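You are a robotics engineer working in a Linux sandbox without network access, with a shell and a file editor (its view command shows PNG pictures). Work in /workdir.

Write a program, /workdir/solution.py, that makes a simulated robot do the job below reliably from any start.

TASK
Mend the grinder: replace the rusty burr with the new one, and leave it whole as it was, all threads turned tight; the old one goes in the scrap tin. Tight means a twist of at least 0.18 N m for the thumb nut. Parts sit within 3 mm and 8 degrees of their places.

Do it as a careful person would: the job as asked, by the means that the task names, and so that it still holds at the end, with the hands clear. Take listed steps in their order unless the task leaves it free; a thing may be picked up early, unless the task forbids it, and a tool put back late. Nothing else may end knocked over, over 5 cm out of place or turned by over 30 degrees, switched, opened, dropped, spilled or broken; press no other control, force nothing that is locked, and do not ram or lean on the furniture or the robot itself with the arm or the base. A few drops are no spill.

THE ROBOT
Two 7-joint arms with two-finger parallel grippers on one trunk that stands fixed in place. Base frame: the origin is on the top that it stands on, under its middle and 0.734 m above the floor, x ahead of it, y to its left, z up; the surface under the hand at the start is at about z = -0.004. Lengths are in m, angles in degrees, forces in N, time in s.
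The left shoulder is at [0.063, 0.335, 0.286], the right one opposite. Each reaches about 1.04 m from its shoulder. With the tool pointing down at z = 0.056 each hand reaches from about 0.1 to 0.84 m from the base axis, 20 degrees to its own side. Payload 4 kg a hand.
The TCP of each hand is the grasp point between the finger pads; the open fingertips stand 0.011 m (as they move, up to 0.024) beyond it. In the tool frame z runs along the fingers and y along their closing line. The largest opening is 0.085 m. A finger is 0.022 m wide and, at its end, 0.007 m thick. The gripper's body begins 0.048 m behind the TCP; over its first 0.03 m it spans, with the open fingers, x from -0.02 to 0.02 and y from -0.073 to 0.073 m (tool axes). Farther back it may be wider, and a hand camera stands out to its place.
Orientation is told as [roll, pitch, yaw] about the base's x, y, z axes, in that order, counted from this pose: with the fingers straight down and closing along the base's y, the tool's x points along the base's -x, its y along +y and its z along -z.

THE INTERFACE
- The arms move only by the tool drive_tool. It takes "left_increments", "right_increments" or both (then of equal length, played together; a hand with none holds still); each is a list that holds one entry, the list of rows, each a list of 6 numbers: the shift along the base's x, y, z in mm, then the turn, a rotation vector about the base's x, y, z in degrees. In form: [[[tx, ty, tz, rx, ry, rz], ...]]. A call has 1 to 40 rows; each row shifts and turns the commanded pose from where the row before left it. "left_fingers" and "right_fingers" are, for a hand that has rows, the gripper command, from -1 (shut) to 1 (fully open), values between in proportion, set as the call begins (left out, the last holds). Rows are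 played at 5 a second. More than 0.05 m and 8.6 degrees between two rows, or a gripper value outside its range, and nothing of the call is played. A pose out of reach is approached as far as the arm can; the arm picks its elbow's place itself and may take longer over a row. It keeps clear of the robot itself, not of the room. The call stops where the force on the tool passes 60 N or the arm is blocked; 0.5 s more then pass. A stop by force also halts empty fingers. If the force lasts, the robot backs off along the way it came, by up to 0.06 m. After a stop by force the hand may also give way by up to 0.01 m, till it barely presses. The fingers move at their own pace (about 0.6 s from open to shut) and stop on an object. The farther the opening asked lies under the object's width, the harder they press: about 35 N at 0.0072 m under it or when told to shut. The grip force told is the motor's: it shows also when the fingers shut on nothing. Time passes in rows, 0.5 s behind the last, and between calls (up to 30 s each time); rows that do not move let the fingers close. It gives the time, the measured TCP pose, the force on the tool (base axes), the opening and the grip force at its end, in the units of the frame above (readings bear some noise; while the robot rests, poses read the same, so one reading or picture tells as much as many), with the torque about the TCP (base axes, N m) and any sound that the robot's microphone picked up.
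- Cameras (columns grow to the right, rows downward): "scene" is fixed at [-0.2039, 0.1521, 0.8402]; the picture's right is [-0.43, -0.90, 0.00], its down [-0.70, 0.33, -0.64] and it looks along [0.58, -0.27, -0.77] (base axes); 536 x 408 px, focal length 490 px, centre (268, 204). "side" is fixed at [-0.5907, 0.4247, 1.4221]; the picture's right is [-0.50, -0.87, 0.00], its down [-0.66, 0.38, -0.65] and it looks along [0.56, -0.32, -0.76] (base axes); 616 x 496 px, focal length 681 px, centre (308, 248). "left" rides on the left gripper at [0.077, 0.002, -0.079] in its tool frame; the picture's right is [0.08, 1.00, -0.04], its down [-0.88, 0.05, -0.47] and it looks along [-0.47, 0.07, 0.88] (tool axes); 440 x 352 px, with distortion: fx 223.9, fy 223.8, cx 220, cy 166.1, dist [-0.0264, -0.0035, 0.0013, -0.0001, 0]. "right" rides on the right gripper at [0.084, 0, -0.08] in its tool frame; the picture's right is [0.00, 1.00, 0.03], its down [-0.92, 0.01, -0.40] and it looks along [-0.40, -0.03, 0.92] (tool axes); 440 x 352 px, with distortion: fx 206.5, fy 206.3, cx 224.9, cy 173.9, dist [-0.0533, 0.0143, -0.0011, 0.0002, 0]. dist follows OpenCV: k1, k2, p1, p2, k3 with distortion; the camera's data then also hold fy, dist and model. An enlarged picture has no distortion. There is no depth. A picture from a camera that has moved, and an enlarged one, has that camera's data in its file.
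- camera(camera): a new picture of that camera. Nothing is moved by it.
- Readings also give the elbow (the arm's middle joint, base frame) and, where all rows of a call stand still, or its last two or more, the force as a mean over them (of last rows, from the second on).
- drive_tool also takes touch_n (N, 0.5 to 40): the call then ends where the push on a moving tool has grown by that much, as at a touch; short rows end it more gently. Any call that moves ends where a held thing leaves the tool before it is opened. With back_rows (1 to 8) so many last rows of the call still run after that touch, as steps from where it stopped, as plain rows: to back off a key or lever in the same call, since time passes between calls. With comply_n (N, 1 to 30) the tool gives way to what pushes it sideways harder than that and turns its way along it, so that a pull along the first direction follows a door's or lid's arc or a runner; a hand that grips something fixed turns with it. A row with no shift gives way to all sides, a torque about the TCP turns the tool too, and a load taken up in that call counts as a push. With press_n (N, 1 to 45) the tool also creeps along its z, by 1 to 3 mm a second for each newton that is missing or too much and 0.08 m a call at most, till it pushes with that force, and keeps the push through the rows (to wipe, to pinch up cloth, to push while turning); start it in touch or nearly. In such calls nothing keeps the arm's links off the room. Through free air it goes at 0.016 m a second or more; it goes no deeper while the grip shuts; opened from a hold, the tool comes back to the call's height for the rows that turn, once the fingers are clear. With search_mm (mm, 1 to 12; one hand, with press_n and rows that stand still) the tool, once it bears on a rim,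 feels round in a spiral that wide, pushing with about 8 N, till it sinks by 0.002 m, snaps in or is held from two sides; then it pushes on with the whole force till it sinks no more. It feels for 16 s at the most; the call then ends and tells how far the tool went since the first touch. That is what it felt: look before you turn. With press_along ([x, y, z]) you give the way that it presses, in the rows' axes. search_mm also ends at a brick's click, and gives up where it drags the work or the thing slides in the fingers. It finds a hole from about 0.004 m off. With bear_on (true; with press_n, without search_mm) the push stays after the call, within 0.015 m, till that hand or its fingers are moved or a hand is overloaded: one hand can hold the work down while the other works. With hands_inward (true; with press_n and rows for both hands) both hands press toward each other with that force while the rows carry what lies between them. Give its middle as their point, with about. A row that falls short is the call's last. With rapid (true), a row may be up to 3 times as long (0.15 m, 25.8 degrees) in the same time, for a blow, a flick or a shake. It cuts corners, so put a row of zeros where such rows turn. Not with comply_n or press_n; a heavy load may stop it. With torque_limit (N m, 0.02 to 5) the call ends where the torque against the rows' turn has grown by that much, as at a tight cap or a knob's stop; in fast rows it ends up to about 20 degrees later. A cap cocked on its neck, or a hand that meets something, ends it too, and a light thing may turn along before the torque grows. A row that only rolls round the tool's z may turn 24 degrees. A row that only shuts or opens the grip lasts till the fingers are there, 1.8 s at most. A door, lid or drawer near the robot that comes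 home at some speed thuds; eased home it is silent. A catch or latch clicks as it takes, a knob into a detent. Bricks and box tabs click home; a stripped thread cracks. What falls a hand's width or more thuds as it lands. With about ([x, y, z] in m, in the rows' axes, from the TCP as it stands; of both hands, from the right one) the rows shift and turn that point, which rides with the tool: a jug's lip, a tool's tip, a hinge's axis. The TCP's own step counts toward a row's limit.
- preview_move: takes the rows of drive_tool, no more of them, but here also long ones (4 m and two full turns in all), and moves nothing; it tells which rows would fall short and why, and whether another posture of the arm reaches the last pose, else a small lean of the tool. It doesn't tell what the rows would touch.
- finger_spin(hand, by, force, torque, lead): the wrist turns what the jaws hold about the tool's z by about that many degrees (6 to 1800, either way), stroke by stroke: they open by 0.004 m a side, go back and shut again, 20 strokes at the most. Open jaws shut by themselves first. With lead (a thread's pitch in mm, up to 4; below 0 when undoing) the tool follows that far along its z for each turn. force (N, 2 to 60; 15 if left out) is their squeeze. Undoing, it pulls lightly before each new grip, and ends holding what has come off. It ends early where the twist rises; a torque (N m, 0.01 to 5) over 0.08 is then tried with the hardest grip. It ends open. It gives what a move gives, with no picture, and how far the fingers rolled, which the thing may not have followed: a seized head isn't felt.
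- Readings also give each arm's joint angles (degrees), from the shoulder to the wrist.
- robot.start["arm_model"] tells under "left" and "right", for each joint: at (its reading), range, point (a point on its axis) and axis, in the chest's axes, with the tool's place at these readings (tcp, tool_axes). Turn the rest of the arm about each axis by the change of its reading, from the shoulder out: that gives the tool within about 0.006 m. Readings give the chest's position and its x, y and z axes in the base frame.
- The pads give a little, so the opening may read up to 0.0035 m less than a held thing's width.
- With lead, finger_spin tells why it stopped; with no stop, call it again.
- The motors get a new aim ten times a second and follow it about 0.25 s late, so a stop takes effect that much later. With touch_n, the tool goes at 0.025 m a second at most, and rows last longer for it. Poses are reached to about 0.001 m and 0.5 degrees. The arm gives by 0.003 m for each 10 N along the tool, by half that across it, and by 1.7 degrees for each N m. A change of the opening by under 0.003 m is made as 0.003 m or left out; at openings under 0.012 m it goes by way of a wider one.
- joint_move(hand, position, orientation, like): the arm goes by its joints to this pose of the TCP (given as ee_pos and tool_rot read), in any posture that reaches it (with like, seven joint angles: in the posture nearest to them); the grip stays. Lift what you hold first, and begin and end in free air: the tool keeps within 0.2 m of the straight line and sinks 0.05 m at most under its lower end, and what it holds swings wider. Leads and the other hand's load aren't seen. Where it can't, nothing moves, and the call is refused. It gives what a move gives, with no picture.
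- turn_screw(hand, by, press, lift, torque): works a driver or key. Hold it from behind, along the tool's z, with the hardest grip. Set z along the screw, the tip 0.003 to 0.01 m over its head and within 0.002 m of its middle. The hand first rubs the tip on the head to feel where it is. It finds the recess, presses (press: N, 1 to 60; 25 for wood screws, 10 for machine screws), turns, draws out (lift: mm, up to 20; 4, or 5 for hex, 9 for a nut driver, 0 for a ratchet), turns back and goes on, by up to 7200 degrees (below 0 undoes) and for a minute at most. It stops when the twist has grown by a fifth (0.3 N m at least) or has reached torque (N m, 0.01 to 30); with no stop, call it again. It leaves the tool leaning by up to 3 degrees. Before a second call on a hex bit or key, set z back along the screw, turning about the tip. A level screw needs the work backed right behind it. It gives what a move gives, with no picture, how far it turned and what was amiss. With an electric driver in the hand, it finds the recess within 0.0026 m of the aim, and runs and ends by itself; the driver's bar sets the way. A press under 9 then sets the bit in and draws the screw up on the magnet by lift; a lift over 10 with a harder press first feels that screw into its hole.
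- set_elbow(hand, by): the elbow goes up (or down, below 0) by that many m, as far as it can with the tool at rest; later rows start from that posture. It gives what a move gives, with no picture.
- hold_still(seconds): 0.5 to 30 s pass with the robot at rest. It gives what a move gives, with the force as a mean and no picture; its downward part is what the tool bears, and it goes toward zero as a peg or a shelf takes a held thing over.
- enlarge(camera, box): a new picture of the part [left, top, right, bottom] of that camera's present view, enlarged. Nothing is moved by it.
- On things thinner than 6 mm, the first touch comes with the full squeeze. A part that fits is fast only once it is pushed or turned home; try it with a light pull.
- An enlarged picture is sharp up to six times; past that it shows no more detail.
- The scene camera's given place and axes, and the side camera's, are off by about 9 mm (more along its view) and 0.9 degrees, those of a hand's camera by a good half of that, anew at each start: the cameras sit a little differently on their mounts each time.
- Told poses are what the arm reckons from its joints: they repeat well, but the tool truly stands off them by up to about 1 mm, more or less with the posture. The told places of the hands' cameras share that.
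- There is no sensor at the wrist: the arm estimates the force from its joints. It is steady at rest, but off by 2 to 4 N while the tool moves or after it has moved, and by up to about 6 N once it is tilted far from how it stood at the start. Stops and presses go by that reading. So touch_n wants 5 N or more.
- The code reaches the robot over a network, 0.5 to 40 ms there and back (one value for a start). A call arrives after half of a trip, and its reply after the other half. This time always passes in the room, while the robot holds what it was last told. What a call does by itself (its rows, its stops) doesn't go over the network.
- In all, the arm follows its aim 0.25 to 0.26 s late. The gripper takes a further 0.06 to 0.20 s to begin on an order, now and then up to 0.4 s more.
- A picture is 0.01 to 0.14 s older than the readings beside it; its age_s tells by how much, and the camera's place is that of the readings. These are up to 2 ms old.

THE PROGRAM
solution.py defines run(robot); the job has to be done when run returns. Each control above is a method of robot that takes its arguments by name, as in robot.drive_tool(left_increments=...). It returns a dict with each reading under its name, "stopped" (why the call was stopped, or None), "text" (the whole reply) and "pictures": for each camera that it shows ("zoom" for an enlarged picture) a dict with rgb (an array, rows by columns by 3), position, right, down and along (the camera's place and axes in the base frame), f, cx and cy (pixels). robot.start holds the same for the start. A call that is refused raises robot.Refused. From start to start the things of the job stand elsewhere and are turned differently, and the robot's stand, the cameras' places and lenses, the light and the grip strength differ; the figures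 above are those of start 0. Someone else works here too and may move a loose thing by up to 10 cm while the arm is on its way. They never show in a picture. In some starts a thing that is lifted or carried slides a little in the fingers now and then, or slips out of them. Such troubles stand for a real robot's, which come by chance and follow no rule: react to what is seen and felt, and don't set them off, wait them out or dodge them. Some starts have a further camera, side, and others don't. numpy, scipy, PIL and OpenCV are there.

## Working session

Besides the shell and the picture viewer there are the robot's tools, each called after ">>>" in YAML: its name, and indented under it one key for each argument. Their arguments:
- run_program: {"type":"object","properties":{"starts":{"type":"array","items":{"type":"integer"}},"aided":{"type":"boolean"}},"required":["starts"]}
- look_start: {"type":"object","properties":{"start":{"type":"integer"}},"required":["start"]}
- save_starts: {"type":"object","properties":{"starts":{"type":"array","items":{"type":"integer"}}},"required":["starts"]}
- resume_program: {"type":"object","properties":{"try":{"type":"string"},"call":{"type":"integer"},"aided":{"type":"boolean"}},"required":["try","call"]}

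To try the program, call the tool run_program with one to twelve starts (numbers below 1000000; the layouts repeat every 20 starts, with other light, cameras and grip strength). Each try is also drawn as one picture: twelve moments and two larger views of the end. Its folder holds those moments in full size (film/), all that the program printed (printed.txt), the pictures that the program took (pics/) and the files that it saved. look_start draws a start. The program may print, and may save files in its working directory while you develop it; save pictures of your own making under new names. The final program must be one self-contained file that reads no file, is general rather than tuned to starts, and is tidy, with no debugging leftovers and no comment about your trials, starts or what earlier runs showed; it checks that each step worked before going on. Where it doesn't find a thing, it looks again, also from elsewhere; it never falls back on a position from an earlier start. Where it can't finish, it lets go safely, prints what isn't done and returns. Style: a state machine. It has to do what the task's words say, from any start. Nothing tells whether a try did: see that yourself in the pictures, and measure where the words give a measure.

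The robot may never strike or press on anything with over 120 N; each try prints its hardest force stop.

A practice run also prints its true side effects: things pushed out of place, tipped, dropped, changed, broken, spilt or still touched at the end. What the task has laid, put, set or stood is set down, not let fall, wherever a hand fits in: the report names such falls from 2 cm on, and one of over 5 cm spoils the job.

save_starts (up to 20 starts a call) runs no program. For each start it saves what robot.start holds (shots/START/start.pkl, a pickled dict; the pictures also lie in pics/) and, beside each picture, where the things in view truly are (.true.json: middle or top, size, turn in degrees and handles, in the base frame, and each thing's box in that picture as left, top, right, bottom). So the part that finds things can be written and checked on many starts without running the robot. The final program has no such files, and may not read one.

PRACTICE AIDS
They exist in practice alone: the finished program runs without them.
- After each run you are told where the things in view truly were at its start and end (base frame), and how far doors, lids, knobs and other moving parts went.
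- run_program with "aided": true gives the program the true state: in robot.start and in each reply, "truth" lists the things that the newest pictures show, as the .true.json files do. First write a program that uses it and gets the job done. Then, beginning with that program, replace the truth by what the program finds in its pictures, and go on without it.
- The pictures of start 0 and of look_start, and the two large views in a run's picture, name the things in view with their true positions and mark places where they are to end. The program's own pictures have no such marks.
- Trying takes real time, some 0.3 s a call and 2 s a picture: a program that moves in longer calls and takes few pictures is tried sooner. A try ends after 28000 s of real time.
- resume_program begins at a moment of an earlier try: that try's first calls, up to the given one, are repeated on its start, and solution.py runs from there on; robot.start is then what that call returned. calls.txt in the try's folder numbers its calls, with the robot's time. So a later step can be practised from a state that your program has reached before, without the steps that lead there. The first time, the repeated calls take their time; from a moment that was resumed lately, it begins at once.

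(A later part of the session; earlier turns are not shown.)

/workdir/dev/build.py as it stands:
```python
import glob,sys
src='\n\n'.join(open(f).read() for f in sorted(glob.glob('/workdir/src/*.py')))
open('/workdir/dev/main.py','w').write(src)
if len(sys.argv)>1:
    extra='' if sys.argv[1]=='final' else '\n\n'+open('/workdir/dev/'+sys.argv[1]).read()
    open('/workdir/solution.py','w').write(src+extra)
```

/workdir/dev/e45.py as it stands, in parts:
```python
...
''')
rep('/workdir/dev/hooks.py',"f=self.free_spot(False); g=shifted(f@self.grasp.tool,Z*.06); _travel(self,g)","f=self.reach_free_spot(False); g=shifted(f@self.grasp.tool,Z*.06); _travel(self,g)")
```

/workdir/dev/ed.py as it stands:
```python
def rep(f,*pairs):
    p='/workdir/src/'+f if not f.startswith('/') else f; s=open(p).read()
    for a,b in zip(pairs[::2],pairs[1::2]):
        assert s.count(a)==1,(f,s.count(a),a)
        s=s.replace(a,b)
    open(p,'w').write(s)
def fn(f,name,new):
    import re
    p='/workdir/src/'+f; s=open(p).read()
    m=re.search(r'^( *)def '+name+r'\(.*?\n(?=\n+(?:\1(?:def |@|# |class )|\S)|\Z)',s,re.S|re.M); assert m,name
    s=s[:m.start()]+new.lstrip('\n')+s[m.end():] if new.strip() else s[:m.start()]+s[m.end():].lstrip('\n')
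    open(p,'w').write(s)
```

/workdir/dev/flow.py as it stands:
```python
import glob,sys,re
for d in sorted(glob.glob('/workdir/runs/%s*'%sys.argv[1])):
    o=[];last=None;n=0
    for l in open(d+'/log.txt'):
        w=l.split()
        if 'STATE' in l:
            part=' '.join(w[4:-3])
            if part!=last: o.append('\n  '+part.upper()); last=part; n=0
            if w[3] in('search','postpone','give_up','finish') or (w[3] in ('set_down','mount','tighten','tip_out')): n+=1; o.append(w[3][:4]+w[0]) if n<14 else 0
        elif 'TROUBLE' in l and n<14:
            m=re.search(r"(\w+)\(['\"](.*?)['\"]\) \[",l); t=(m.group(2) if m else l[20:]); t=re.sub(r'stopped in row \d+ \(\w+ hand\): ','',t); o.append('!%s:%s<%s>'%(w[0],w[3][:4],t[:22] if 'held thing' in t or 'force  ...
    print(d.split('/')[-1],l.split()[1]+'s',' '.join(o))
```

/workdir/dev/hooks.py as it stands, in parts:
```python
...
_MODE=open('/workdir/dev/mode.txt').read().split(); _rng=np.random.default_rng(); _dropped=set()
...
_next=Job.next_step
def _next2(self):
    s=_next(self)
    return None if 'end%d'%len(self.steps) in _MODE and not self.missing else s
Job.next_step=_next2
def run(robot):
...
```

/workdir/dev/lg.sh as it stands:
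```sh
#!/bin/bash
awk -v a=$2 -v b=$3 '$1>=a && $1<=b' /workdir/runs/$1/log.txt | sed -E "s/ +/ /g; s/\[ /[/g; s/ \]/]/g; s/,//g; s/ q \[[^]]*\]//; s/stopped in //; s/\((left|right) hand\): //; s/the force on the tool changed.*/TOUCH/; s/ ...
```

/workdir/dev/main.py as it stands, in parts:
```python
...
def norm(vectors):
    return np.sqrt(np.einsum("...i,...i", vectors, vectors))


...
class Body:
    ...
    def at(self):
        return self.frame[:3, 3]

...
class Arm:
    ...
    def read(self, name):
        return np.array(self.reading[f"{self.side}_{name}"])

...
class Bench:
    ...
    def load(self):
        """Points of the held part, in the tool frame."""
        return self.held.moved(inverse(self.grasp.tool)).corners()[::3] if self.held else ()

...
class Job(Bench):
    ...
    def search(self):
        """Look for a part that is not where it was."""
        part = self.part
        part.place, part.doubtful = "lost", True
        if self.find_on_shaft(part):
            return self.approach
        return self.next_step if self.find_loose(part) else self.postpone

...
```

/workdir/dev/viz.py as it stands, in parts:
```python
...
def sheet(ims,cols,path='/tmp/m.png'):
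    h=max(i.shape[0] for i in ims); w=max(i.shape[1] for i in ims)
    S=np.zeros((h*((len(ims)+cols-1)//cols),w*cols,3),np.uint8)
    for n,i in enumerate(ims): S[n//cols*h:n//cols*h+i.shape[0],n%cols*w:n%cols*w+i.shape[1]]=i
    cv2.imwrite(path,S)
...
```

```bash
cd /workdir/dev; python - <<'E'
from ed import rep
rep('/workdir/dev/hooks.py','''    s=_next(self)
''','''    s=_next(self)
    if 'again' in _MODE and len(self.steps)==7 and not self.missing and norm(self.nut.at[:2])<.11: _MODE.remove('again'); self.steps.insert(0,(self.nut,'table'))
''')
E
echo "drop stand again 8 end7" > mode.txt; rm -rf ../runs/042_*/pics; python build.py hooks.py
```

```text
(no output)
```

>>> run_program:
  starts: [2060,2061,2071,2073,2075,2077]
  aided: true

```text
start 2060: the program ran to its end; ended at 321 s after 169 calls; force stops 0; side effects: none; picture: runs/043_start2060/film.png
truly, at the start (base frame, m): grinder base middle [0.201, -0.014, 0.088], turned -57.0 degrees; burr middle [0.248, 0.098, 0.015], turned -84.0 degrees; brass hopper middle [0.201, -0.014, 0.118], turned -57.0 degrees; grinder crank middle [0.223, -0.048, 0.173], turned -57.0 degrees; thumb nut middle [0.201, -0.014, 0.178], turned -57.0 degrees; rusty burr middle [0.201, -0.014, 0.098], turned -57.0 degrees; scrap top [0.273, -0.336, 0.0], turned -83.0 degrees; grinder leaflet middle [0.467, -0.178, 0.129], turned -80.0 degrees; scrap tin middle [0.273, -0.336, 0.008], turned -83.0 degrees
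truly, at the end (base frame, m): grinder base middle [0.202, -0.015, 0.088], turned -57.0 degrees; burr middle [0.248, 0.098, 0.015], turned -84.0 degrees; brass hopper middle [0.202, -0.015, 0.118], turned -57.0 degrees; grinder crank middle [0.223, -0.049, 0.171], turned -57.0 degrees; thumb nut middle [0.447, 0.128, 0.005], turned 8.0 degrees; rusty burr middle [0.202, -0.015, 0.098], turned -57.0 degrees; scrap top [0.273, -0.336, 0.0], turned -83.0 degrees; grinder leaflet middle [0.467, -0.178, 0.129], turned -80.0 degrees

start 2061: the program ran to its end; ended at 297 s after 162 calls; force stops 0; side effects: none; picture: runs/043_start2061/film.png
truly, at the start (base frame, m): grinder base middle [0.246, 0.026, 0.095], turned -131.0 degrees; burr middle [0.238, 0.226, 0.018], turned -54.0 degrees; brass hopper middle [0.246, 0.026, 0.127], turned -131.0 degrees; grinder crank middle [0.218, -0.006, 0.182], turned -131.0 degrees; thumb nut middle [0.246, 0.026, 0.191], turned -58.0 degrees; rusty burr middle [0.246, 0.026, 0.106], turned -131.0 degrees; scrap top [0.25, -0.194, 0.002], turned -60.0 degrees; grinder leaflet middle [0.52, 0.006, 0.131], turned -91.0 degrees; scrap tin middle [0.25, -0.194, 0.011], turned -60.0 degrees
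truly, at the end (base frame, m): grinder base middle [0.246, 0.026, 0.095], turned -131.0 degrees; burr middle [0.238, 0.226, 0.018], turned -54.0 degrees; brass hopper middle [0.246, 0.026, 0.127], turned -131.0 degrees; grinder crank middle [0.219, -0.006, 0.182], turned -131.0 degrees; thumb nut middle [0.025, 0.166, 0.007], turned -177.0 degrees; rusty burr middle [0.247, 0.026, 0.106], turned -131.0 degrees; scrap top [0.25, -0.194, 0.002], turned -60.0 degrees; scrap tin middle [0.25, -0.194, 0.011], turned -60.0 degrees

start 2071: the program ran to its end; ended at 278 s after 156 calls; force stops 0; side effects: none; picture: runs/043_start2071/film.png
truly, at the start (base frame, m): grinder base middle [0.235, -0.039, 0.094], turned -75.0 degrees; burr middle [0.179, 0.259, 0.017], turned -89.0 degrees; brass hopper middle [0.235, -0.039, 0.126], turned -75.0 degrees; grinder crank middle [0.246, -0.08, 0.18], turned -75.0 degrees; thumb nut middle [0.235, -0.039, 0.19], turned -87.0 degrees; rusty burr middle [0.235, -0.039, 0.104], turned -75.0 degrees; scrap top [0.165, -0.207, 0.001], turned -97.0 degrees; grinder leaflet middle [0.485, -0.001, 0.13], turned -109.0 degrees; scrap tin middle [0.165, -0.207, 0.01], turned -97.0 degrees
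truly, at the end (base frame, m): grinder base middle [0.235, -0.039, 0.094], turned -75.0 degrees; burr middle [0.179, 0.259, 0.017], turned -89.0 degrees; brass hopper middle [0.235, -0.039, 0.126], turned -75.0 degrees; grinder crank middle [0.246, -0.08, 0.18], turned -75.0 degrees; thumb nut middle [0.155, 0.121, 0.007], turned 142.0 degrees; rusty burr middle [0.235, -0.039, 0.104], turned -75.0 degrees; scrap top [0.165, -0.207, 0.001], turned -97.0 degrees; grinder leaflet middle [0.485, -0.001, 0.13], turned -109.0 degrees; scrap tin middle [0.165, -0.207, 0.01], turned -97.0 degrees

start 2073: the program ran to its end; ended at 325 s after 176 calls; force stops 0; side effects: none; picture: runs/043_start2073/film.png
truly, at the start (base frame, m): grinder base middle [0.263, 0.1, 0.091], turned -81.0 degrees; burr middle [0.187, 0.254, 0.016], turned -102.0 degrees; brass hopper middle [0.263, 0.1, 0.122], turned -81.0 degrees; grinder crank middle [0.27, 0.06, 0.177], turned -81.0 degrees; thumb nut middle [0.263, 0.1, 0.183], turned 84.0 degrees; rusty burr middle [0.263, 0.1, 0.101], turned -81.0 degrees; scrap top [0.213, -0.169, 0.001], turned -80.0 degrees; grinder leaflet middle [0.519, 0.039, 0.129], turned -93.0 degrees; scrap tin middle [0.213, -0.169, 0.009], turned -80.0 degrees
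truly, at the end (base frame, m): grinder base middle [0.264, 0.1, 0.091], turned -81.0 degrees; burr middle [0.187, 0.254, 0.016], turned -102.0 degrees; brass hopper middle [0.264, 0.1, 0.122], turned -81.0 degrees; grinder crank middle [0.27, 0.059, 0.175], turned -81.0 degrees; thumb nut middle [0.042, 0.099, 0.006], turned -177.0 degrees; rusty burr middle [0.264, 0.1, 0.101], turned -81.0 degrees; scrap top [0.213, -0.169, 0.001], turned -80.0 degrees; scrap tin middle [0.213, -0.169, 0.009], turned -80.0 degrees

start 2075: the program ran to its end; ended at 337 s after 184 calls; force stops 0; side effects: none; picture: runs/043_start2075/film.png
truly, at the start (base frame, m): grinder base middle [0.229, -0.022, 0.086], turned -90.0 degrees; burr middle [0.186, 0.217, 0.013], turned -97.0 degrees; brass hopper middle [0.229, -0.022, 0.116], turned -90.0 degrees; grinder crank middle [0.229, -0.061, 0.17], turned -90.0 degrees; thumb nut middle [0.229, -0.022, 0.175], turned -90.0 degrees; rusty burr middle [0.229, -0.022, 0.096], turned -90.0 degrees; scrap top [0.168, -0.199, -0.002], turned -105.0 degrees; grinder leaflet middle [0.47, 0.069, 0.127], turned -97.0 degrees; scrap tin middle [0.168, -0.199, 0.007], turned -105.0 degrees
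truly, at the end (base frame, m): grinder base middle [0.229, -0.023, 0.086], turned -89.0 degrees; burr middle [0.186, 0.217, 0.013], turned -97.0 degrees; brass hopper middle [0.229, -0.023, 0.116], turned -89.0 degrees; grinder crank middle [0.229, -0.063, 0.168], turned -89.0 degrees; thumb nut middle [0.087, 0.138, 0.003], turned -140.0 degrees; rusty burr middle [0.229, -0.023, 0.096], turned -89.0 degrees; scrap top [0.168, -0.199, -0.002], turned -105.0 degrees; scrap tin middle [0.168, -0.199, 0.007], turned -105.0 degrees; grinder leaflet middle [0.47, 0.069, 0.127], turned -97.0 degrees

start 2077: the program ran to its end; ended at 304 s after 165 calls; force stops 0; side effects: none; picture: runs/043_start2077/film.png
truly, at the start (base frame, m): grinder base middle [0.21, -0.077, 0.093], turned -97.0 degrees; burr middle [0.207, 0.181, 0.016], turned -76.0 degrees; brass hopper middle [0.21, -0.077, 0.125], turned -97.0 degrees; grinder crank middle [0.205, -0.119, 0.18], turned -97.0 degrees; thumb nut middle [0.21, -0.077, 0.189], turned -22.0 degrees; rusty burr middle [0.21, -0.077, 0.104], turned -97.0 degrees; scrap top [0.205, -0.25, 0.001], turned -78.0 degrees; grinder leaflet middle [0.427, 0.031, 0.129], turned -99.0 degrees; scrap tin middle [0.205, -0.25, 0.01], turned -78.0 degrees
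truly, at the end (base frame, m): grinder base middle [0.21, -0.077, 0.093], turned -97.0 degrees; burr middle [0.207, 0.181, 0.016], turned -76.0 degrees; brass hopper middle [0.21, -0.077, 0.125], turned -97.0 degrees; grinder crank middle [0.205, -0.119, 0.18], turned -97.0 degrees; thumb nut middle [0.072, 0.142, 0.006], turned -15.0 degrees; rusty burr middle [0.21, -0.077, 0.104], turned -97.0 degrees; scrap top [0.205, -0.25, 0.001], turned -78.0 degrees; grinder leaflet middle [0.427, 0.031, 0.129], turned -99.0 degrees; scrap tin middle [0.205, -0.25, 0.01], turned -78.0 degrees
```

```bash
cd /workdir/dev; python flow.py 043 | cut -c1-400; for d in ../runs/043_*; do echo $(basename $d) $(grep -A400 "TEST DROP" $d/log.txt | grep -m1 "fit sight thumb" | tr -s ' ' | cut -c1-120); done
```

```text
043_start2060 321s 
  THUMB NUT set_134 !135:set_<the held thing left th> sear138 set_154
043_start2061 296s 
  THUMB NUT set_124 !129:set_<TEST DROP> sear132 set_154
043_start2071 278s 
  THUMB NUT set_113 !122:set_<TEST DROP> sear125 set_148
043_start2073 325s 
  THUMB NUT set_124 !137:set_<TEST DROP> sear140 set_168
043_start2075 337s 
  THUMB NUT set_140 !151:set_<TEST DROP> sear154 set_176
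043_start2077 304s 
  THUMB NUT set_119 !128:set_<TEST DROP> sear131 set_157
043_start2060
043_start2061 149 277 fit sight thumb nut 0.91 [78.5 14.1 -0.5] yaw 101.3 tilt 0.0 ERR [0.5 1.1 2. ] yaw -157 tilt(true) 0 nutyaw -102
043_start2071 143 260 fit sight thumb nut 0.85 [ 8.6 78. -2.5] yaw 90.3 tilt 0.0 ERR [0.6 1. 0.1] yaw -82 tilt(true) 0 nutyaw 172.0
043_start2073 163 306 fit sight thumb nut 0.90 [67.5 15.4 -2.7] yaw -93.8 tilt 0.0 ERR [0.5 0.4 0.6] yaw 82 tilt(true) 0 nutyaw -176.0
043_start2075 171 319 fit sight thumb nut 0.87 [65.8 6.8 -5.1] yaw -105.9 tilt 0.0 ERR [ 1.8 -0.2 0.9] yaw 6 tilt(true) 0 nutyaw -112.
043_start2077 152 284 fit sight thumb nut 0.88 [37.7 58.8 -3.2] yaw 104.7 tilt 0.0 ERR [0.7 0.8 0.3] yaw 29 tilt(true) 0 nutyaw 76.0
```

```bash
cd /workdir/dev; echo "drop pick3 8 7 6 5 4 3 2 1" > mode.txt; rm -rf ../runs/043_*/pics ../runs/040_*/pics; python build.py hooks.py
```

```text
(no output)
```

>>> run_program:
  starts: [2082,2083,2085,2086,2088,2089,2091,2093,2094,2096,2097,2098]
  aided: true

```text
start 2082: the program ran to its end; ended at 1894 s after 894 calls; force stops 0; side effects: ml hopper was dropped, not set down; ml crank was dropped, not set down; picture: runs/044_start2082/film.png
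truly, at the start (base frame, m): grinder base middle [0.469, 0.017, 0.089], turned 111.0 degrees; burr middle [0.431, -0.191, 0.011], turned 81.0 degrees; brass hopper middle [0.469, 0.017, 0.12], turned 111.0 degrees; grinder crank middle [0.454, 0.056, 0.176], turned 111.0 degrees; thumb nut middle [0.469, 0.017, 0.185], turned -153.0 degrees; rusty burr middle [0.469, 0.017, 0.099], turned 111.0 degrees; scrap top [0.407, 0.19, -0.004], turned 79.0 degrees; grinder leaflet middle [0.207, -0.016, 0.124], turned 100.0 degrees; scrap tin middle [0.407, 0.19, 0.005], turned 79.0 degrees
truly, at the end (base frame, m): grinder base middle [0.469, 0.017, 0.089], turned 111.0 degrees; burr middle [0.469, 0.016, 0.099], turned 110.0 degrees; brass hopper middle [0.469, 0.017, 0.12], turned -8.0 degrees; grinder crank middle [0.455, 0.056, 0.178], turned 109.0 degrees; thumb nut middle [0.469, 0.017, 0.183], turned -94.0 degrees; rusty burr middle [0.407, 0.188, 0.016], turned -114.0 degrees; scrap top [0.407, 0.19, -0.004], turned 79.0 degrees
The thumb nut took a twist of 0.26 N m.
The grinder is mended.

start 2083: the program ran to its end; ended at 1976 s after 1406 calls; force stops 0; side effects: ml burr old on the floor; ml burr old was dropped, not set down; ml hopper was dropped, not set down; ml nut was dropped, not set down; picture: runs/044_start2083/film.png
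truly, at the start (base frame, m): grinder base middle [0.603, 0.042, 0.087], turned 94.0 degrees; burr middle [0.478, -0.188, 0.011], turned 86.0 degrees; brass hopper middle [0.603, 0.042, 0.118], turned 94.0 degrees; grinder crank middle [0.601, 0.083, 0.172], turned 93.0 degrees; thumb nut middle [0.603, 0.042, 0.18], turned 107.0 degrees; rusty burr middle [0.603, 0.042, 0.097], turned 94.0 degrees; scrap top [0.429, 0.214, -0.004], turned 86.0 degrees; grinder leaflet middle [0.204, 0.016, 0.124], turned 89.0 degrees; scrap tin middle [0.429, 0.214, 0.005], turned 86.0 degrees
truly, at the end (base frame, m): grinder base middle [0.603, 0.042, 0.087], turned 94.0 degrees; burr middle [0.478, -0.188, 0.011], turned 86.0 degrees; brass hopper middle [0.383, 0.062, 0.032], turned 166.0 degrees; grinder crank middle [0.463, 0.069, 0.007], turned -60.0 degrees; thumb nut middle [0.421, -0.012, 0.001], turned 143.0 degrees; rusty burr middle [1.121, -0.165, -0.719], turned 103.0 degrees; scrap top [0.427, 0.236, -0.004], turned 99.0 degrees; grinder leaflet middle [0.204, 0.016, 0.124], turned 89.0 degrees
Not done: rusty burr to the tin; new burr to the grinder; hopper to the grinder; crank to the grinder; thumb nut to the grinder

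start 2085: the program ran to its end; ended at 1289 s after 783 calls; force stops 0; side effects: none; picture: runs/044_start2085/film.png
truly, at the start (base frame, m): grinder base middle [0.055, 0.193, 0.088], turned -77.0 degrees; burr middle [0.163, 0.274, 0.013], turned -90.0 degrees; brass hopper middle [0.055, 0.193, 0.118], turned -77.0 degrees; grinder crank middle [0.064, 0.154, 0.173], turned -77.0 degrees; thumb nut middle [0.055, 0.193, 0.179], turned -77.0 degrees; rusty burr middle [0.055, 0.193, 0.097], turned -77.0 degrees; scrap top [0.147, -0.106, -0.002], turned -108.0 degrees; grinder leaflet middle [0.458, 0.008, 0.126], turned -87.0 degrees; scrap tin middle [0.147, -0.106, 0.008], turned -108.0 degrees
truly, at the end (base frame, m): grinder base middle [0.055, 0.193, 0.088], turned -77.0 degrees; burr middle [0.055, 0.193, 0.097], turned -45.0 degrees; brass hopper middle [0.055, 0.193, 0.118], turned -77.0 degrees; grinder crank middle [0.063, 0.154, 0.173], turned -78.0 degrees; thumb nut middle [0.055, 0.193, 0.179], turned 95.0 degrees; rusty burr middle [0.148, -0.106, 0.017], turned -51.0 degrees; scrap top [0.147, -0.106, -0.002], turned -108.0 degrees
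The thumb nut took a twist of 0.27 N m.
The grinder is mended.

start 2086: the program ran to its end; ended at 1959 s after 1220 calls; force stops 0; side effects: ml nut on the floor; picture: runs/044_start2086/film.png
truly, at the start (base frame, m): grinder base middle [0.211, -0.025, 0.087], turned 63.0 degrees; burr middle [0.114, -0.172, 0.013], turned 104.0 degrees; brass hopper middle [0.211, -0.025, 0.118], turned 63.0 degrees; grinder crank middle [0.23, 0.011, 0.173], turned 63.0 degrees; thumb nut middle [0.211, -0.025, 0.178], turned 63.0 degrees; rusty burr middle [0.211, -0.025, 0.097], turned 63.0 degrees; scrap top [0.022, 0.195, -0.002], turned 63.0 degrees
truly, at the end (base frame, m): grinder base middle [0.213, -0.025, 0.087], turned 62.0 degrees; burr middle [0.213, -0.025, 0.097], turned 104.0 degrees; brass hopper middle [0.213, -0.025, 0.118], turned -57.0 degrees; grinder crank middle [0.232, 0.011, 0.171], turned 62.0 degrees; thumb nut middle [1.056, 0.572, -0.727], turned -19.0 degrees; rusty burr middle [0.025, 0.188, 0.011], turned 40.0 degrees; scrap top [0.022, 0.195, -0.002], turned 63.0 degrees
Not done: thumb nut to the grinder

start 2088: the program ran to its end; ended at 901 s after 553 calls; force stops 0; side effects: none; picture: runs/044_start2088/film.png
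truly, at the start (base frame, m): grinder base middle [0.35, -0.223, 0.089], turned 31.0 degrees; burr middle [0.262, -0.068, 0.015], turned 5.0 degrees; brass hopper middle [0.35, -0.223, 0.119], turned 31.0 degrees; grinder crank middle [0.385, -0.202, 0.171], turned 31.0 degrees; thumb nut middle [0.35, -0.223, 0.179], turned 92.0 degrees; rusty burr middle [0.35, -0.223, 0.098], turned 31.0 degrees; scrap top [0.73, -0.093, 0.001], turned 19.0 degrees; grinder leaflet middle [0.415, 0.194, 0.129], turned 15.0 degrees
truly, at the end (base frame, m): grinder base middle [0.35, -0.223, 0.089], turned 31.0 degrees; burr middle [0.35, -0.223, 0.098], turned 135.0 degrees; brass hopper middle [0.35, -0.223, 0.119], turned 30.0 degrees; grinder crank middle [0.384, -0.203, 0.173], turned 29.0 degrees; thumb nut middle [0.35, -0.223, 0.178], turned -104.0 degrees; rusty burr middle [0.73, -0.092, 0.019], turned -57.0 degrees; scrap top [0.73, -0.093, 0.001], turned 19.0 degrees
The thumb nut took a twist of 0.34 N m.
The grinder is mended.

start 2089: the program ran to its end; ended at 1252 s after 625 calls; force stops 0; side effects: none; picture: runs/044_start2089/film.png
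truly, at the start (base frame, m): grinder base middle [0.483, 0.172, 0.092], turned 158.0 degrees; burr middle [0.669, 0.047, 0.014], turned 136.0 degrees; brass hopper middle [0.483, 0.172, 0.124], turned 158.0 degrees; grinder crank middle [0.444, 0.188, 0.179], turned 158.0 degrees; thumb nut middle [0.483, 0.172, 0.188], turned 5.0 degrees; rusty burr middle [0.483, 0.172, 0.102], turned 158.0 degrees; scrap top [0.216, 0.088, -0.001], turned -175.0 degrees; grinder leaflet middle [0.421, -0.209, 0.127], turned 167.0 degrees; scrap tin middle [0.216, 0.088, 0.008], turned -175.0 degrees
truly, at the end (base frame, m): grinder base middle [0.483, 0.171, 0.092], turned 158.0 degrees; burr middle [0.482, 0.171, 0.102], turned 121.0 degrees; brass hopper middle [0.482, 0.172, 0.124], turned -81.0 degrees; grinder crank middle [0.444, 0.188, 0.181], turned 156.0 degrees; thumb nut middle [0.483, 0.171, 0.187], turned 144.0 degrees; rusty burr middle [0.216, 0.089, 0.019], turned 157.0 degrees; scrap top [0.216, 0.088, -0.001], turned -175.0 degrees
The thumb nut took a twist of 0.35 N m.
The grinder is mended.

start 2091: the program ran to its end; ended at 1555 s after 836 calls; force stops 0; side effects: none; picture: runs/044_start2091/film.png
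truly, at the start (base frame, m): grinder base middle [0.235, -0.039, 0.094], turned -75.0 degrees; burr middle [0.179, 0.259, 0.017], turned -89.0 degrees; brass hopper middle [0.235, -0.039, 0.126], turned -75.0 degrees; grinder crank middle [0.246, -0.08, 0.18], turned -75.0 degrees; thumb nut middle [0.235, -0.039, 0.19], turned -87.0 degrees; rusty burr middle [0.235, -0.039, 0.104], turned -75.0 degrees; scrap top [0.165, -0.207, 0.001], turned -97.0 degrees; grinder leaflet middle [0.485, -0.001, 0.13], turned -109.0 degrees
truly, at the end (base frame, m): grinder base middle [0.235, -0.04, 0.094], turned -75.0 degrees; burr middle [0.235, -0.04, 0.104], turned 121.0 degrees; brass hopper middle [0.235, -0.04, 0.126], turned 44.0 degrees; grinder crank middle [0.244, -0.08, 0.182], turned -77.0 degrees; thumb nut middle [0.235, -0.04, 0.188], turned -108.0 degrees; rusty burr middle [0.165, -0.207, 0.021], turned -119.0 degrees; scrap top [0.165, -0.207, 0.001], turned -96.0 degrees
The thumb nut took a twist of 0.34 N m.
The grinder is mended.

start 2093: the program ran to its end; ended at 1031 s after 554 calls; force stops 0; side effects: none; picture: runs/044_start2093/film.png
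truly, at the start (base frame, m): grinder base middle [0.263, 0.1, 0.091], turned -81.0 degrees; burr middle [0.187, 0.254, 0.016], turned -102.0 degrees; brass hopper middle [0.263, 0.1, 0.122], turned -81.0 degrees; grinder crank middle [0.27, 0.06, 0.177], turned -81.0 degrees; thumb nut middle [0.263, 0.1, 0.183], turned 84.0 degrees; rusty burr middle [0.263, 0.1, 0.101], turned -81.0 degrees; scrap top [0.213, -0.169, 0.001], turned -80.0 degrees; grinder leaflet middle [0.519, 0.039, 0.129], turned -93.0 degrees
truly, at the end (base frame, m): grinder base middle [0.263, 0.1, 0.091], turned -81.0 degrees; burr middle [0.263, 0.1, 0.101], turned -117.0 degrees; brass hopper middle [0.263, 0.1, 0.122], turned 160.0 degrees; grinder crank middle [0.268, 0.06, 0.177], turned -83.0 degrees; thumb nut middle [0.263, 0.1, 0.183], turned 168.0 degrees; rusty burr middle [0.212, -0.169, 0.02], turned 0.0 degrees; scrap top [0.213, -0.169, 0.001], turned -80.0 degrees
The thumb nut took a twist of 0.26 N m.
The grinder is mended.

start 2094: the program ran to its end; ended at 1141 s after 590 calls; force stops 0; side effects: none; picture: runs/044_start2094/film.png
truly, at the start (base frame, m): grinder base middle [0.557, 0.024, 0.089], turned 86.0 degrees; burr middle [0.418, -0.26, 0.016], turned 69.0 degrees; brass hopper middle [0.557, 0.024, 0.119], turned 86.0 degrees; grinder crank middle [0.56, 0.063, 0.172], turned 86.0 degrees; thumb nut middle [0.557, 0.024, 0.178], turned -82.0 degrees; rusty burr middle [0.557, 0.024, 0.099], turned 86.0 degrees; scrap top [0.398, 0.195, 0.001], turned 92.0 degrees; scrap tin middle [0.398, 0.195, 0.011], turned 92.0 degrees; grinder leaflet middle [0.217, 0.014, 0.13], turned 88.0 degrees
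truly, at the end (base frame, m): grinder base middle [0.557, 0.023, 0.089], turned 86.0 degrees; burr middle [0.557, 0.023, 0.099], turned 49.0 degrees; brass hopper middle [0.557, 0.022, 0.119], turned 86.0 degrees; grinder crank middle [0.561, 0.062, 0.173], turned 84.0 degrees; thumb nut middle [0.557, 0.023, 0.178], turned 161.0 degrees; rusty burr middle [0.397, 0.195, 0.02], turned -13.0 degrees; scrap top [0.398, 0.195, 0.001], turned 92.0 degrees
The thumb nut took a twist of 0.32 N m.
The grinder is mended.

start 2096: the program ran to its end; ended at 2089 s after 1326 calls; force stops 0; side effects: none; picture: runs/044_start2096/film.png
truly, at the start (base frame, m): grinder base middle [0.169, -0.081, 0.086], turned -127.0 degrees; burr middle [0.201, 0.167, 0.013], turned -63.0 degrees; brass hopper middle [0.169, -0.081, 0.115], turned -127.0 degrees; grinder crank middle [0.145, -0.113, 0.169], turned -127.0 degrees; thumb nut middle [0.169, -0.081, 0.174], turned -127.0 degrees; rusty burr middle [0.169, -0.081, 0.095], turned -127.0 degrees; scrap top [0.186, -0.269, -0.002], turned -74.0 degrees; grinder leaflet middle [0.487, 0.024, 0.127], turned -106.0 degrees
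truly, at the end (base frame, m): grinder base middle [0.17, -0.08, 0.086], turned -128.0 degrees; burr middle [0.17, -0.08, 0.095], turned -33.0 degrees; brass hopper middle [0.17, -0.081, 0.115], turned -7.0 degrees; grinder crank middle [0.145, -0.11, 0.169], turned -130.0 degrees; thumb nut middle [0.17, -0.08, 0.174], turned -71.0 degrees; rusty burr middle [0.185, -0.269, 0.017], turned -143.0 degrees; scrap top [0.185, -0.269, -0.002], turned -74.0 degrees; scrap tin middle [0.185, -0.269, 0.008], turned -74.0 degrees; grinder leaflet middle [0.493, 0.023, 0.127], turned -106.0 degrees
The thumb nut took a twist of 0.29 N m.
Not done: thumb nut to the grinder

start 2097: the program ran to its end; ended at 1553 s after 797 calls; force stops 0; side effects: ml hopper on the floor; picture: runs/044_start2097/film.png
truly, at the start (base frame, m): grinder base middle [0.21, -0.077, 0.093], turned -97.0 degrees; burr middle [0.207, 0.181, 0.016], turned -76.0 degrees; brass hopper middle [0.21, -0.077, 0.125], turned -97.0 degrees; grinder crank middle [0.205, -0.119, 0.18], turned -97.0 degrees; thumb nut middle [0.21, -0.077, 0.189], turned -22.0 degrees; rusty burr middle [0.21, -0.077, 0.104], turned -97.0 degrees; scrap top [0.205, -0.25, 0.001], turned -78.0 degrees; grinder leaflet middle [0.427, 0.031, 0.129], turned -99.0 degrees
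truly, at the end (base frame, m): grinder base middle [0.21, -0.077, 0.093], turned -97.0 degrees; burr middle [0.21, -0.077, 0.104], turned -177.0 degrees; brass hopper middle [-0.586, 0.123, -0.696], turned -55.0 degrees; grinder crank middle [0.269, 0.083, 0.012], turned -180.0 degrees; thumb nut middle [0.051, -0.137, 0.006], turned 14.0 degrees; rusty burr middle [0.206, -0.249, 0.021], turned -127.0 degrees; scrap top [0.205, -0.25, 0.001], turned -78.0 degrees; grinder leaflet middle [0.431, 0.03, 0.129], turned -99.0 degrees
Not done: hopper to the grinder; crank to the grinder; thumb nut to the grinder

start 2098: the program ran to its end; ended at 1921 s after 1027 calls; force stops 0; side effects: none; picture: runs/044_start2098/film.png
truly, at the start (base frame, m): grinder base middle [0.053, -0.188, 0.081], turned -104.0 degrees; burr middle [0.234, 0.109, 0.009], turned -106.0 degrees; brass hopper middle [0.053, -0.188, 0.11], turned -104.0 degrees; grinder crank middle [0.044, -0.226, 0.162], turned -104.0 degrees; thumb nut middle [0.053, -0.188, 0.169], turned 168.0 degrees; rusty burr middle [0.053, -0.188, 0.09], turned -104.0 degrees; scrap top [0.222, -0.338, -0.006], turned -83.0 degrees; grinder leaflet middle [0.468, -0.098, 0.123], turned -107.0 degrees
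truly, at the end (base frame, m): grinder base middle [0.053, -0.188, 0.081], turned -104.0 degrees; burr middle [0.053, -0.188, 0.09], turned -106.0 degrees; brass hopper middle [0.053, -0.189, 0.11], turned -106.0 degrees; grinder crank middle [0.043, -0.226, 0.163], turned -106.0 degrees; thumb nut middle [0.053, -0.188, 0.168], turned 48.0 degrees; rusty burr middle [0.222, -0.338, 0.013], turned 149.0 degrees; scrap top [0.222, -0.338, -0.006], turned -83.0 degrees
The thumb nut took a twist of 0.26 N m.
The grinder is mended.
```

```bash
cd /workdir/dev; cat > drops.py <<'E'
import glob,re,pickle,sys,numpy as np
N={'thumb nut':'thumb nut','crank':'grinder crank','hopper':'brass hopper','rusty burr':'rusty burr','new burr':'burr'}
R=[]
for d in sorted(glob.glob('/workdir/runs/0*_start*')):
    if d[-13:-10] in ('038','042','043') or '/038' in d or '/042' in d or '/043' in d: continue
    try: L=open(d+'/log.txt').read().split('\n')
    except: continue
    part=None;cur=None
    F=sorted(glob.glob(d+'/fits/*.pkl'),key=lambda f:int(re.search(r'fits/(\d+)',f).group(1)))
    for l in L:
        w=l.split()
        if 'STATE' in l: part=' '.join(w[4:-3])
        m=re.search(r'drive \w (\d+) .*?\[([-\d. ]+)\]',l)
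        if m: cur=np.array(m.group(2).split(),float)
        if 'TEST DROP' in l:
            n=int(w[0]);T=None
            for f in F:
                if n<int(re.search(r'fits/(\d+)',f).group(1))<n+200:
                    t=pickle.load(open(f,'rb'))['truth'].get(N[part])
                    if t and t['n']>n: T=t;break
            if F: R.append((part.split()[-1],cur[2],np.linalg.norm(np.array(T['centre'][:2])*1000-cur[:2]) if T else 999,d[14:],cur))
for p in ('nut','burr','hopper','crank'):
    print(p,' '.join('%d:%d'%(r[1],r[2]) for r in sorted(R,key=lambda r:r[1]) if r[0]==p))
print([(r[0],r[3],r[4].round().tolist()) for r in R if r[2]>280])
E
python drops.py; python flow.py 044 | grep -oE "[a-z_]+<[^>]*>" | sort | uniq -c | sort -rn
```

```text
nut 63:159 63:39 63:62 67:95 89:69 101:58 111:86 118:110 133:117 135:155 141:4 212:74 213:13 216:155 216:1 219:283 220:37 221:5 222:42 224:103 226:180 244:809 247:53 251:311
burr 127:19 189:62 214:147 229:159 235:203 241:20 246:560 247:163 264:74 264:33 264:13 267:51 274:85
hopper 157:694 159:85 187:229 218:95 231:106 260:164 301:399 302:93 305:2 306:437 310:165 311:19
crank 187:63 218:131 225:113 237:58 242:32 269:107
[('nut', '040_start2041', [248.0, 26.0, 251.0]), ('nut', '040_start2050', [489.0, 54.0, 245.0]), ('nut', '040_start2055', [197.0, 37.0, 220.0]), ('hopper', '044_start2082', [452.0, -2.0, 302.0]), ('burr', '044_start2083', [603.0, 50.0, 246.0]), ('hopper', '044_start2091', [242.0, -23.0, 307.0]), ('hopper', '044_start2097', [30.0, -198.0, 158.0])]
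     21 set_<TEST DROP>
     12 moun<TEST DROP>
      4 set_<the held thing left th>
      4 post<the thumb nut cannot be seen or reached>
      4 post<the hopper cannot be seen or reached>
      4 lift<the held thing left th>
      4 grip<the fingers met something on their way to the cr>
      2 tip_<TEST DROP>
      2 moun<the held thing left th>
      2 lift<the force on the tool >
      2 grip<the fingers missed the thumb nut>
      2 grip<the fingers missed the crank>
      2 appr<the hand did not follow>
      1 set_<the thumb nut did not come down on the table>
      1 sear<the hand did not follow>
      1 scre<the thumb nut is not on the shaft>
      1 post<the rusty burr cannot be seen or reached>
      1 post<the crank cannot be seen or reached>
      1 lift<the hand did not follow>
```

```bash
cd /workdir/dev; for s in 2096 2098 2082; do python flow.py 044_start$s | cut -c1-380 | grep -E "^044|!|post"; done; grep -h "REVIEW.*changed" ../runs/044_*/log.txt | tr -s ' ' | cut -d' ' -f4- | tr '\n' ';'
```

```text
044_start2096 2089s 
  THUMB NUT set_129 !130:set_<the held thing left th> sear133 sear257 post379 
  THUMB NUT sear409 post550 
  HOPPER tip_563 !567:tip_<TEST DROP> sear570 set_598 
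  THUMB NUT sear612 post743 
  HOPPER moun1031 !1035:moun<TEST DROP> sear1038 !1059:lift<the hand did not follow> set_1061 moun1092 
  THUMB NUT !1152:lift<the held thing left th> sear1155 set_1182 !1186:set_<TEST DROP> sear1189 moun1224 tigh1314 give1324
044_start2098 1921s 
  THUMB NUT set_198 !202:set_<TEST DROP> sear205 set_230 set_252 
  CRANK set_282 !286:set_<TEST DROP> sear289 !324:grip<the fingers met something on their way to the cr> !333:grip<the fingers met something on their way to the cr> sear336 set_458 sear471 
  RUSTY BURR set_518 !522:set_<TEST DROP> sear525 set_633 set_671 
  CRANK moun746 set_746 moun775 !777:moun<the held thing left th> sear780 set_805 moun825 
044_start2082 1894s 
  CRANK set_137 !141:set_<TEST DROP> sear144 
  HOPPER set_167 !171:set_<TEST DROP> sear174 post283 
  CRANK set_490 !494:set_<TEST DROP> sear497 !528:grip<the fingers met something on their way to the cr> !538:grip<the fingers missed the crank> sear541 post652 !652:post<the crank cannot be seen or reached> sear655 !685:grip<the fingers met something on their way to the cr> set_701 !718:grip<the fingers missed the crank> sear724 moun744 
thumb nut changed 50 -> 0 true 0;crank changed 165 -> 91 true 146;
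```

```bash
cd /workdir/dev; f=$(grep -l "is not on the shaft" ../runs/044_*/log.txt); r=$(basename $(dirname $f)); n=$(grep -m1 "is not on the shaft" $f | awk '{print $1}'); echo $r $n; bash lg.sh $r $((n-9)) $((n)) 140 | tail -16; python flow.py $r | tail -1 | cut -c1-300; python - <<E
from viz import *
fs=sorted(glob.glob('/workdir/runs/$r/fits/*.jpg'),key=lambda f:int(f.split('/')[-1][:-4].split('_')[0]))
fs=[f for f in fs if $n-22<=int(f.split('/')[-1][:-4].split('_')[0])<=$n+14 and '_' not in f.split('/')[-1]]
sheet([cv2.resize(cv2.imread(f),None,fx=.7,fy=.7,interpolation=cv2.INTER_AREA) for f in fs[-8:]],4)
E
```

```text
044_start2086 721
712 1248  l 4 [212.3 -23.9 231.9] [-0.2 -0.6 -146.8] F [1.7 -0.6 0.4] Mz 0.21 w 24.8 44.1 
713 1249  l 3 [212.1 -24.2 219.3] [-0.2 -0.6 -146.8] F [1.1 1.7 -0.2] Mz 0.13 w 24.8 44.2 
714 1249 fit sight_in_hand thumb nut 0.67 [211.9 -25. 191.3] yaw 33.3 tilt 0.2 ERR [-0. -1. -1.5] yaw 174 tilt(true) 1 nutyaw -141.0
714 1249 fit sight_in_hand thumb nut 0.79 [210.9 -25.5 188.6] yaw 33.3 tilt 2.8 ERR [-1.5 -1.8 -4.2] yaw 174 tilt(true) 1 nutyaw -141.0
715 1250  l 4 [214.6 -22.6 214.7] [-0.1 -3.4 -146.3] F [1.0 1.6 -0.1] Mz 0.2 w 24.8 43.8 
716 1252  l 9 {touch_n: 6} [214.6 -23. 207.3] [-0.1 -3.4 -146.3] F [0.9 1.6 1.1] Mz 0.19 w 24.8 43.9 ["row 5 TOUCH
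716 1252 STATE start_thread thumb nut left cpu 165
717 1258  l 27 [208.2 -27.1 207.3] [-0.2 -3.3 21.1] F [1.4 0.8 2.9] Mz 0.09 w 24.8 44.1 
718 1259  l 1 {f: -0.07} [208.2 -27. 207.2] [-0.2 -3.3 20.9] F [1.7 1.3 -0.3] Mz 0.13 w 39.6 0.1 [heard: thud]
718 1259 HEARD [heard: thud]
719 1261  l 4 [211.6 -25.4 203.6] [0.0 -0.2 13.3] F [0.4 0.0 -0.2] Mz -0.02 w 39.6 0.0 
719 1261 STATE screw_on thumb nut left cpu 165
720 1264  l 9 [211.4 -25.2 204.2] [0.0 0.2 -146.3] F [0.3 2.7 -0.1] Mz 0.07 w 39.6 0.0 
721 1264 fit sight thumb nut 0.22 [215. -22.7 173.9] yaw 0.0 tilt 0.0 ERR [249. 225.3 180.] yaw -129 tilt(true) 180 nutyaw 129.0
721 1264 TROUBLE screw_on Trouble(the thumb nut is not on the shaft) [(screw_on 1861)]
721 1264 STATE recover thumb nut left cpu 165
  THUMB NUT moun709 !721:scre<the thumb nut is not on the shaft> !731:grip<the fingers missed the thumb nut> !741:grip<the fingers missed the thumb nut> sear744 set_831 !841:set_<the held thing left th> sear844 post939 !939:post<the thumb nut cannot be seen or reached> sear942 post1021 !1021:post<th
```

View /tmp/m.png

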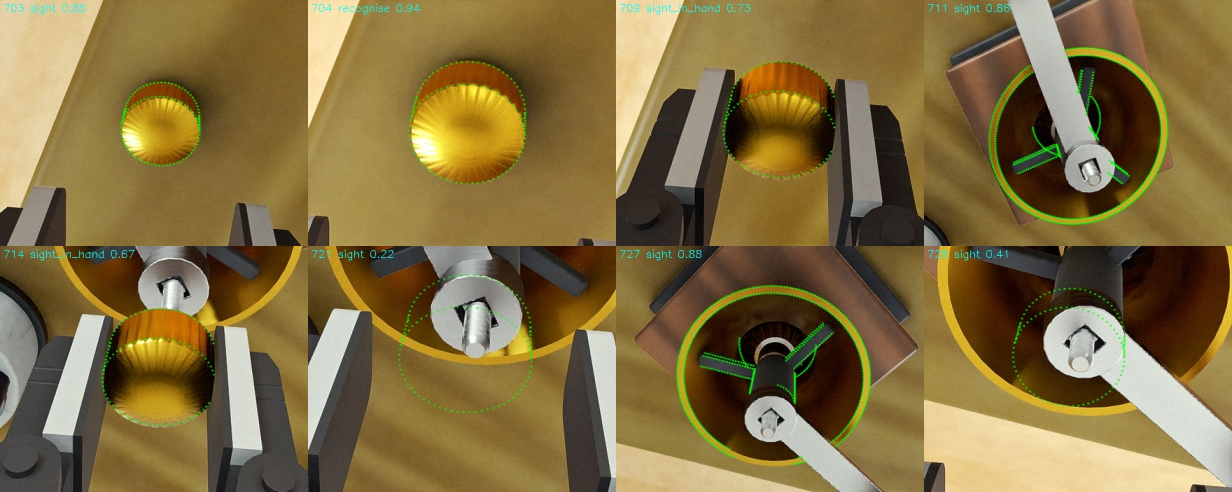

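```bash
cd /workdir/dev; cat > inhand.py <<'E'
import glob,re,sys,numpy as np
np.set_printoptions(precision=1,suppress=True,linewidth=200)
R=[]
for d in sorted(glob.glob('/workdir/runs/0*_start*')):
    if int(d.split('/')[-1][:3])<int(sys.argv[1]): continue
    try: L=open(d+'/log.txt').read().split('\n')
    except: continue
    last=None
    for l in L:
        if 'STATE' in l: st=l.split()[3]
        m=re.search(r'^ *(\d+) .*fit sight_in_hand ([a-z ]+) ([\d.]+) \[(.*?)\] yaw \S+ tilt (\S+) ERR \[(.*?)\] yaw \S+ tilt\(true\) (\d+)',l)
        if m:
            e=(int(m[1]),m[2],float(m[3]),np.array(m[4].split(),float),float(m[5]),np.array(m[6].split(),float),int(m[7]))
            if last and last[0]==e[0] and last[4]<25: R.append((d[14:].replace('start',''),st,last,e))
            last=e
for name in sorted({r[2][1] for r in R}):
    S=[r for r in R if r[2][1]==name]; g=np.array([r[3][2]-r[2][2] for r in S]); s1=np.array([r[2][2] for r in S])
    print(name,len(S),'share1 pct',np.percentile(s1,[1,5,25,50,90])*100,'gain pct',np.percentile(g,[50,90,95,99])*100,'ERR1 z',np.percentile([r[2][5][2] for r in S],[5,50,95]),'ERR2 z',np.percentile([r[3][5][2] for r in S],[5,50,95]))
    for r in S:
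        if r[3][2]-r[2][2]>.085 or r[2][6]>4 and abs(r[2][4]-r[2][6])>3: print('   ',r[0],r[2][0],r[1][:5],'%.2f>%.2f'%(r[2][2],r[3][2]),r[2][5],r[3][5],'tilt %.0f>%.0f true %d'%(r[2][4],r[3][4],r[2][6]))
E
python inhand.py 28 | tr -s ' ' | cut -c1-150
```

```text
brass hopper 264 share1 pct [51.9 79. 87. 89. 92. ] gain pct [ 0. 0. 1. 31.5] ERR1 z [-1.1 0.1 1. ] ERR2 z [-1.1 0.1 0.9]
 028_55 619 set_d 0.43>0.77 [-0.9 0.6 -0.9] [ 0.7 0.5 -0.5] tilt 9>5 true 6
 040_2041 463 set_d 0.53>0.88 [-0.1 -0.5 0.4] [-0.4 -0. 0.4] tilt 4>8 true 7
 040_2041 864 set_d 0.50>0.91 [0.9 2.2 1.2] [-0.4 0.5 0.7] tilt 12>16 true 16
 044_2083 1091 set_d 0.62>0.92 [-0.3 -0.1 -0.1] [-0.1 -0.6 -0.2] tilt 3>6 true 5
 044_2096 1068 set_d 0.29>0.56 [-5.3 2.8 5.1] [-0.5 0.8 0.8] tilt 25>14 true 17
burr 238 share1 pct [52.4 64. 73. 77. 82.3] gain pct [ 0. 2. 4.1 11. ] ERR1 z [-2.2 0.3 2.1] ERR2 z [-8.5 -0.1 2.3]
 028_60 295 set_d 0.67>0.76 [ 71.2 -321.2 -34.8] [ 71.6 -321.2 -37.8] tilt 1>2 true 0
 034_116 472 lift 0.56>0.74 [1.2 0.6 3.2] [-1.6 -0.1 -1.7] tilt 10>6 true 8
 037_2006 231 lift 0.71>0.82 [-1.2 -2.4 0.1] [-1.6 -2.4 2.4] tilt 1>0 true 0
 037_2017 212 lift 0.62>0.73 [-0.9 1. -0.2] [ -0.1 1.4 -10.9] tilt 1>5 true 0
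 037_2017 219 set_d 0.63>0.68 [ 1.7 0.5 -9.8] [ 0.4 0.6 -2.8] tilt 0>3 true 5
 038_2024 251 set_d 0.43>0.73 [-1. 2.9 2.8] [-0.5 0.7 -0. ] tilt 22>19 true 20
grinder crank 211 share1 pct [57.3 64. 76. 84. 94. ] gain pct [ 0. 7. 13.5 20. ] ERR1 z [-1.4 0.5 2.2] ERR2 z [-3.2 0. 1.7]
 028_58 226 lift 0.64>0.76 [ 0.3 -0.4 1. ] [-0.2 -1.5 -0.6] tilt 2>2 true 4
 028_60 164 set_d 0.51>0.79 [-135.2 174.5 -112. ] [-135.7 174.1 -119. ] tilt 3>8 true 4
 028_61 403 mount 0.48>0.65 [ 1.5 -0.3 1.8] [ 1.5 -2.1 -0.6] tilt 2>3 true 4
 034_1003 160 lift 0.64>0.80 [ 1.2 -0.9 1.5] [ 1.1 2.6 -2.5] tilt 2>3 true 4
 034_110 142 lift 0.67>0.87 [-0.2 -0.1 0.9] [-1.4 0.5 -0.6] tilt 3>3 true 4
 034_115 156 lift 0.68>0.85 [-0.6 0.4 1.9] [-0.6 -2. -1.5] tilt 1>2 true 3
 034_118 240 lift 0.61>0.70 [0.7 1.2 1.9] [-0.3 0.1 -0.3] tilt 2>3 true 4
 037_116 144 lift 0.57>0.77 [-0.6 1.4 2.8] [-1.2 -0.1 0.6] tilt 3>3 true 4
 037_2013 139 lift 0.61>0.77 [0. 0. 1.2] [ 0.3 -2.7 -2.2] tilt 2>2 true 4
 037_2014 135 lift 0.84>0.93 [-0.9 0.3 2.4] [-0.7 0.1 1.4] tilt 2>3 true 4
 038_2003 245 lift 0.68>0.83 [ 0.2 -1.3 1. ] [ 0.2 0.8 -0.1] tilt 3>3 true 4
 044_2083 222 lift 0.72>0.84 [0.8 0.3 1. ] [ 0.7 1.8 -0.9] tilt 2>3 true 3
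 044_2086 269 lift 0.73>0.85 [-0.6 0.5 2.1] [-0.1 1.3 0.3] tilt 2>3 true 4
 044_2086 691 mount 0.62>0.80 [-0.8 0.4 2.6] [ 0.4 2.6 -1. ] tilt 3>4 true 5
 044_2089 149 set_d 0.61>0.82 [1.2 1.6 2.7] [ 4.1 3.5 -2.1] tilt 2>4 true 5
 044_2091 130 lift 0.70>0.85 [-0.1 0.1 2.2] [ 0.1 -1. -1.5] tilt 2>6 true 4
 044_2097 156 set_d 0.77>0.76 [0.4 0.3 4.7] [ 0.7 0.6 -3.4] tilt 5>15 true 9
thumb nut 242 share1 pct [60.4 67.1 74. 78. 83. ] gain pct [ 0. 5. 8.9 15.2] ERR1 z [-1.2 0.1 1.3] ERR2 z [-4.3 -0.3 2.2]
 028_54 378 lift 0.93>0.93 [-0. 2.1 -2.4] [ 0. 2.3 -2.7] tilt 0>0 true 180
 028_54 383 mount 0.94>0.95 [-1.3 -0.9 -2.6] [-1.4 -1.3 -3.1] tilt 0>0 true 179
 028_62 122 lift 0.73>0.85 [-0.5 -0.1 -0.5] [-0.8 0.3 -1. ] tilt 0>6 true 0
 028_62 124 set_d 0.83>0.84 [-0.7 -0.1 -0.5] [-0.7 -0.2 -0.6] tilt 0>0 true 6
 037_2003 148 set_d 0.78>0.88 [ 0.7 0.4 -0.6] [ 1.8 0.9 -2.3] tilt 0>6 true 0
 037_2006 134 lift 0.73>0.84 [ 0.1 0.4 -0.8] [ 0.9 -0.4 0.3] tilt 1>0 true 1
 037_2019 125 set_d 0.81>0.95 [ 0.2 -0.9 0.7] [-0.7 -1.4 -1. ] tilt 0>6 true 0
 038_2029 251 set_d 0.60>0.85 [-0.7 -1.5 3.1] [-0.9 -1.1 1.3] tilt 25>27 true 24
 040_2040 163 set_d 0.82>0.92 [ 0. -0.2 1.3] [-0.3 -0.1 -0.7] tilt 24>24 true 156
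 040_2040 527 set_d 0.68>0.77 [0.2 0.5 1.4] [ 0.1 0.2 -2.2] tilt 24>30 true 26
 040_2052 123 lift 0.66>0.76 [ 1.1 -0.5 -0.4] [ 2.9 -0.2 -4. ] tilt 1>6 true 0
 041_2060 134 lift 0.71>0.80 [ 0.1 -0.1 0.5] [-0.8 0.7 -1.9] tilt 0>6 true 0
 041_2073 126 set_d 0.73>0.83 [ 0. -1. -0.1] [-0.4 -0.7 0.6] tilt 0>3 true 0
 043_2061 156 set_d 0.56>0.73 [0.5 0.3 0.6] [0.6 0.5 0.5] tilt 0>3 true 1
 043_2077 159 set_d 0.63>0.79 [ 0.3 -0.8 0.5] [-1.3 0.3 -0.9] tilt 1>6 true 1
 044_2086 714 mount 0.67>0.79 [-0. -1. -1.5] [-1.5 -1.8 -4.2] tilt 0>3 true 1
```

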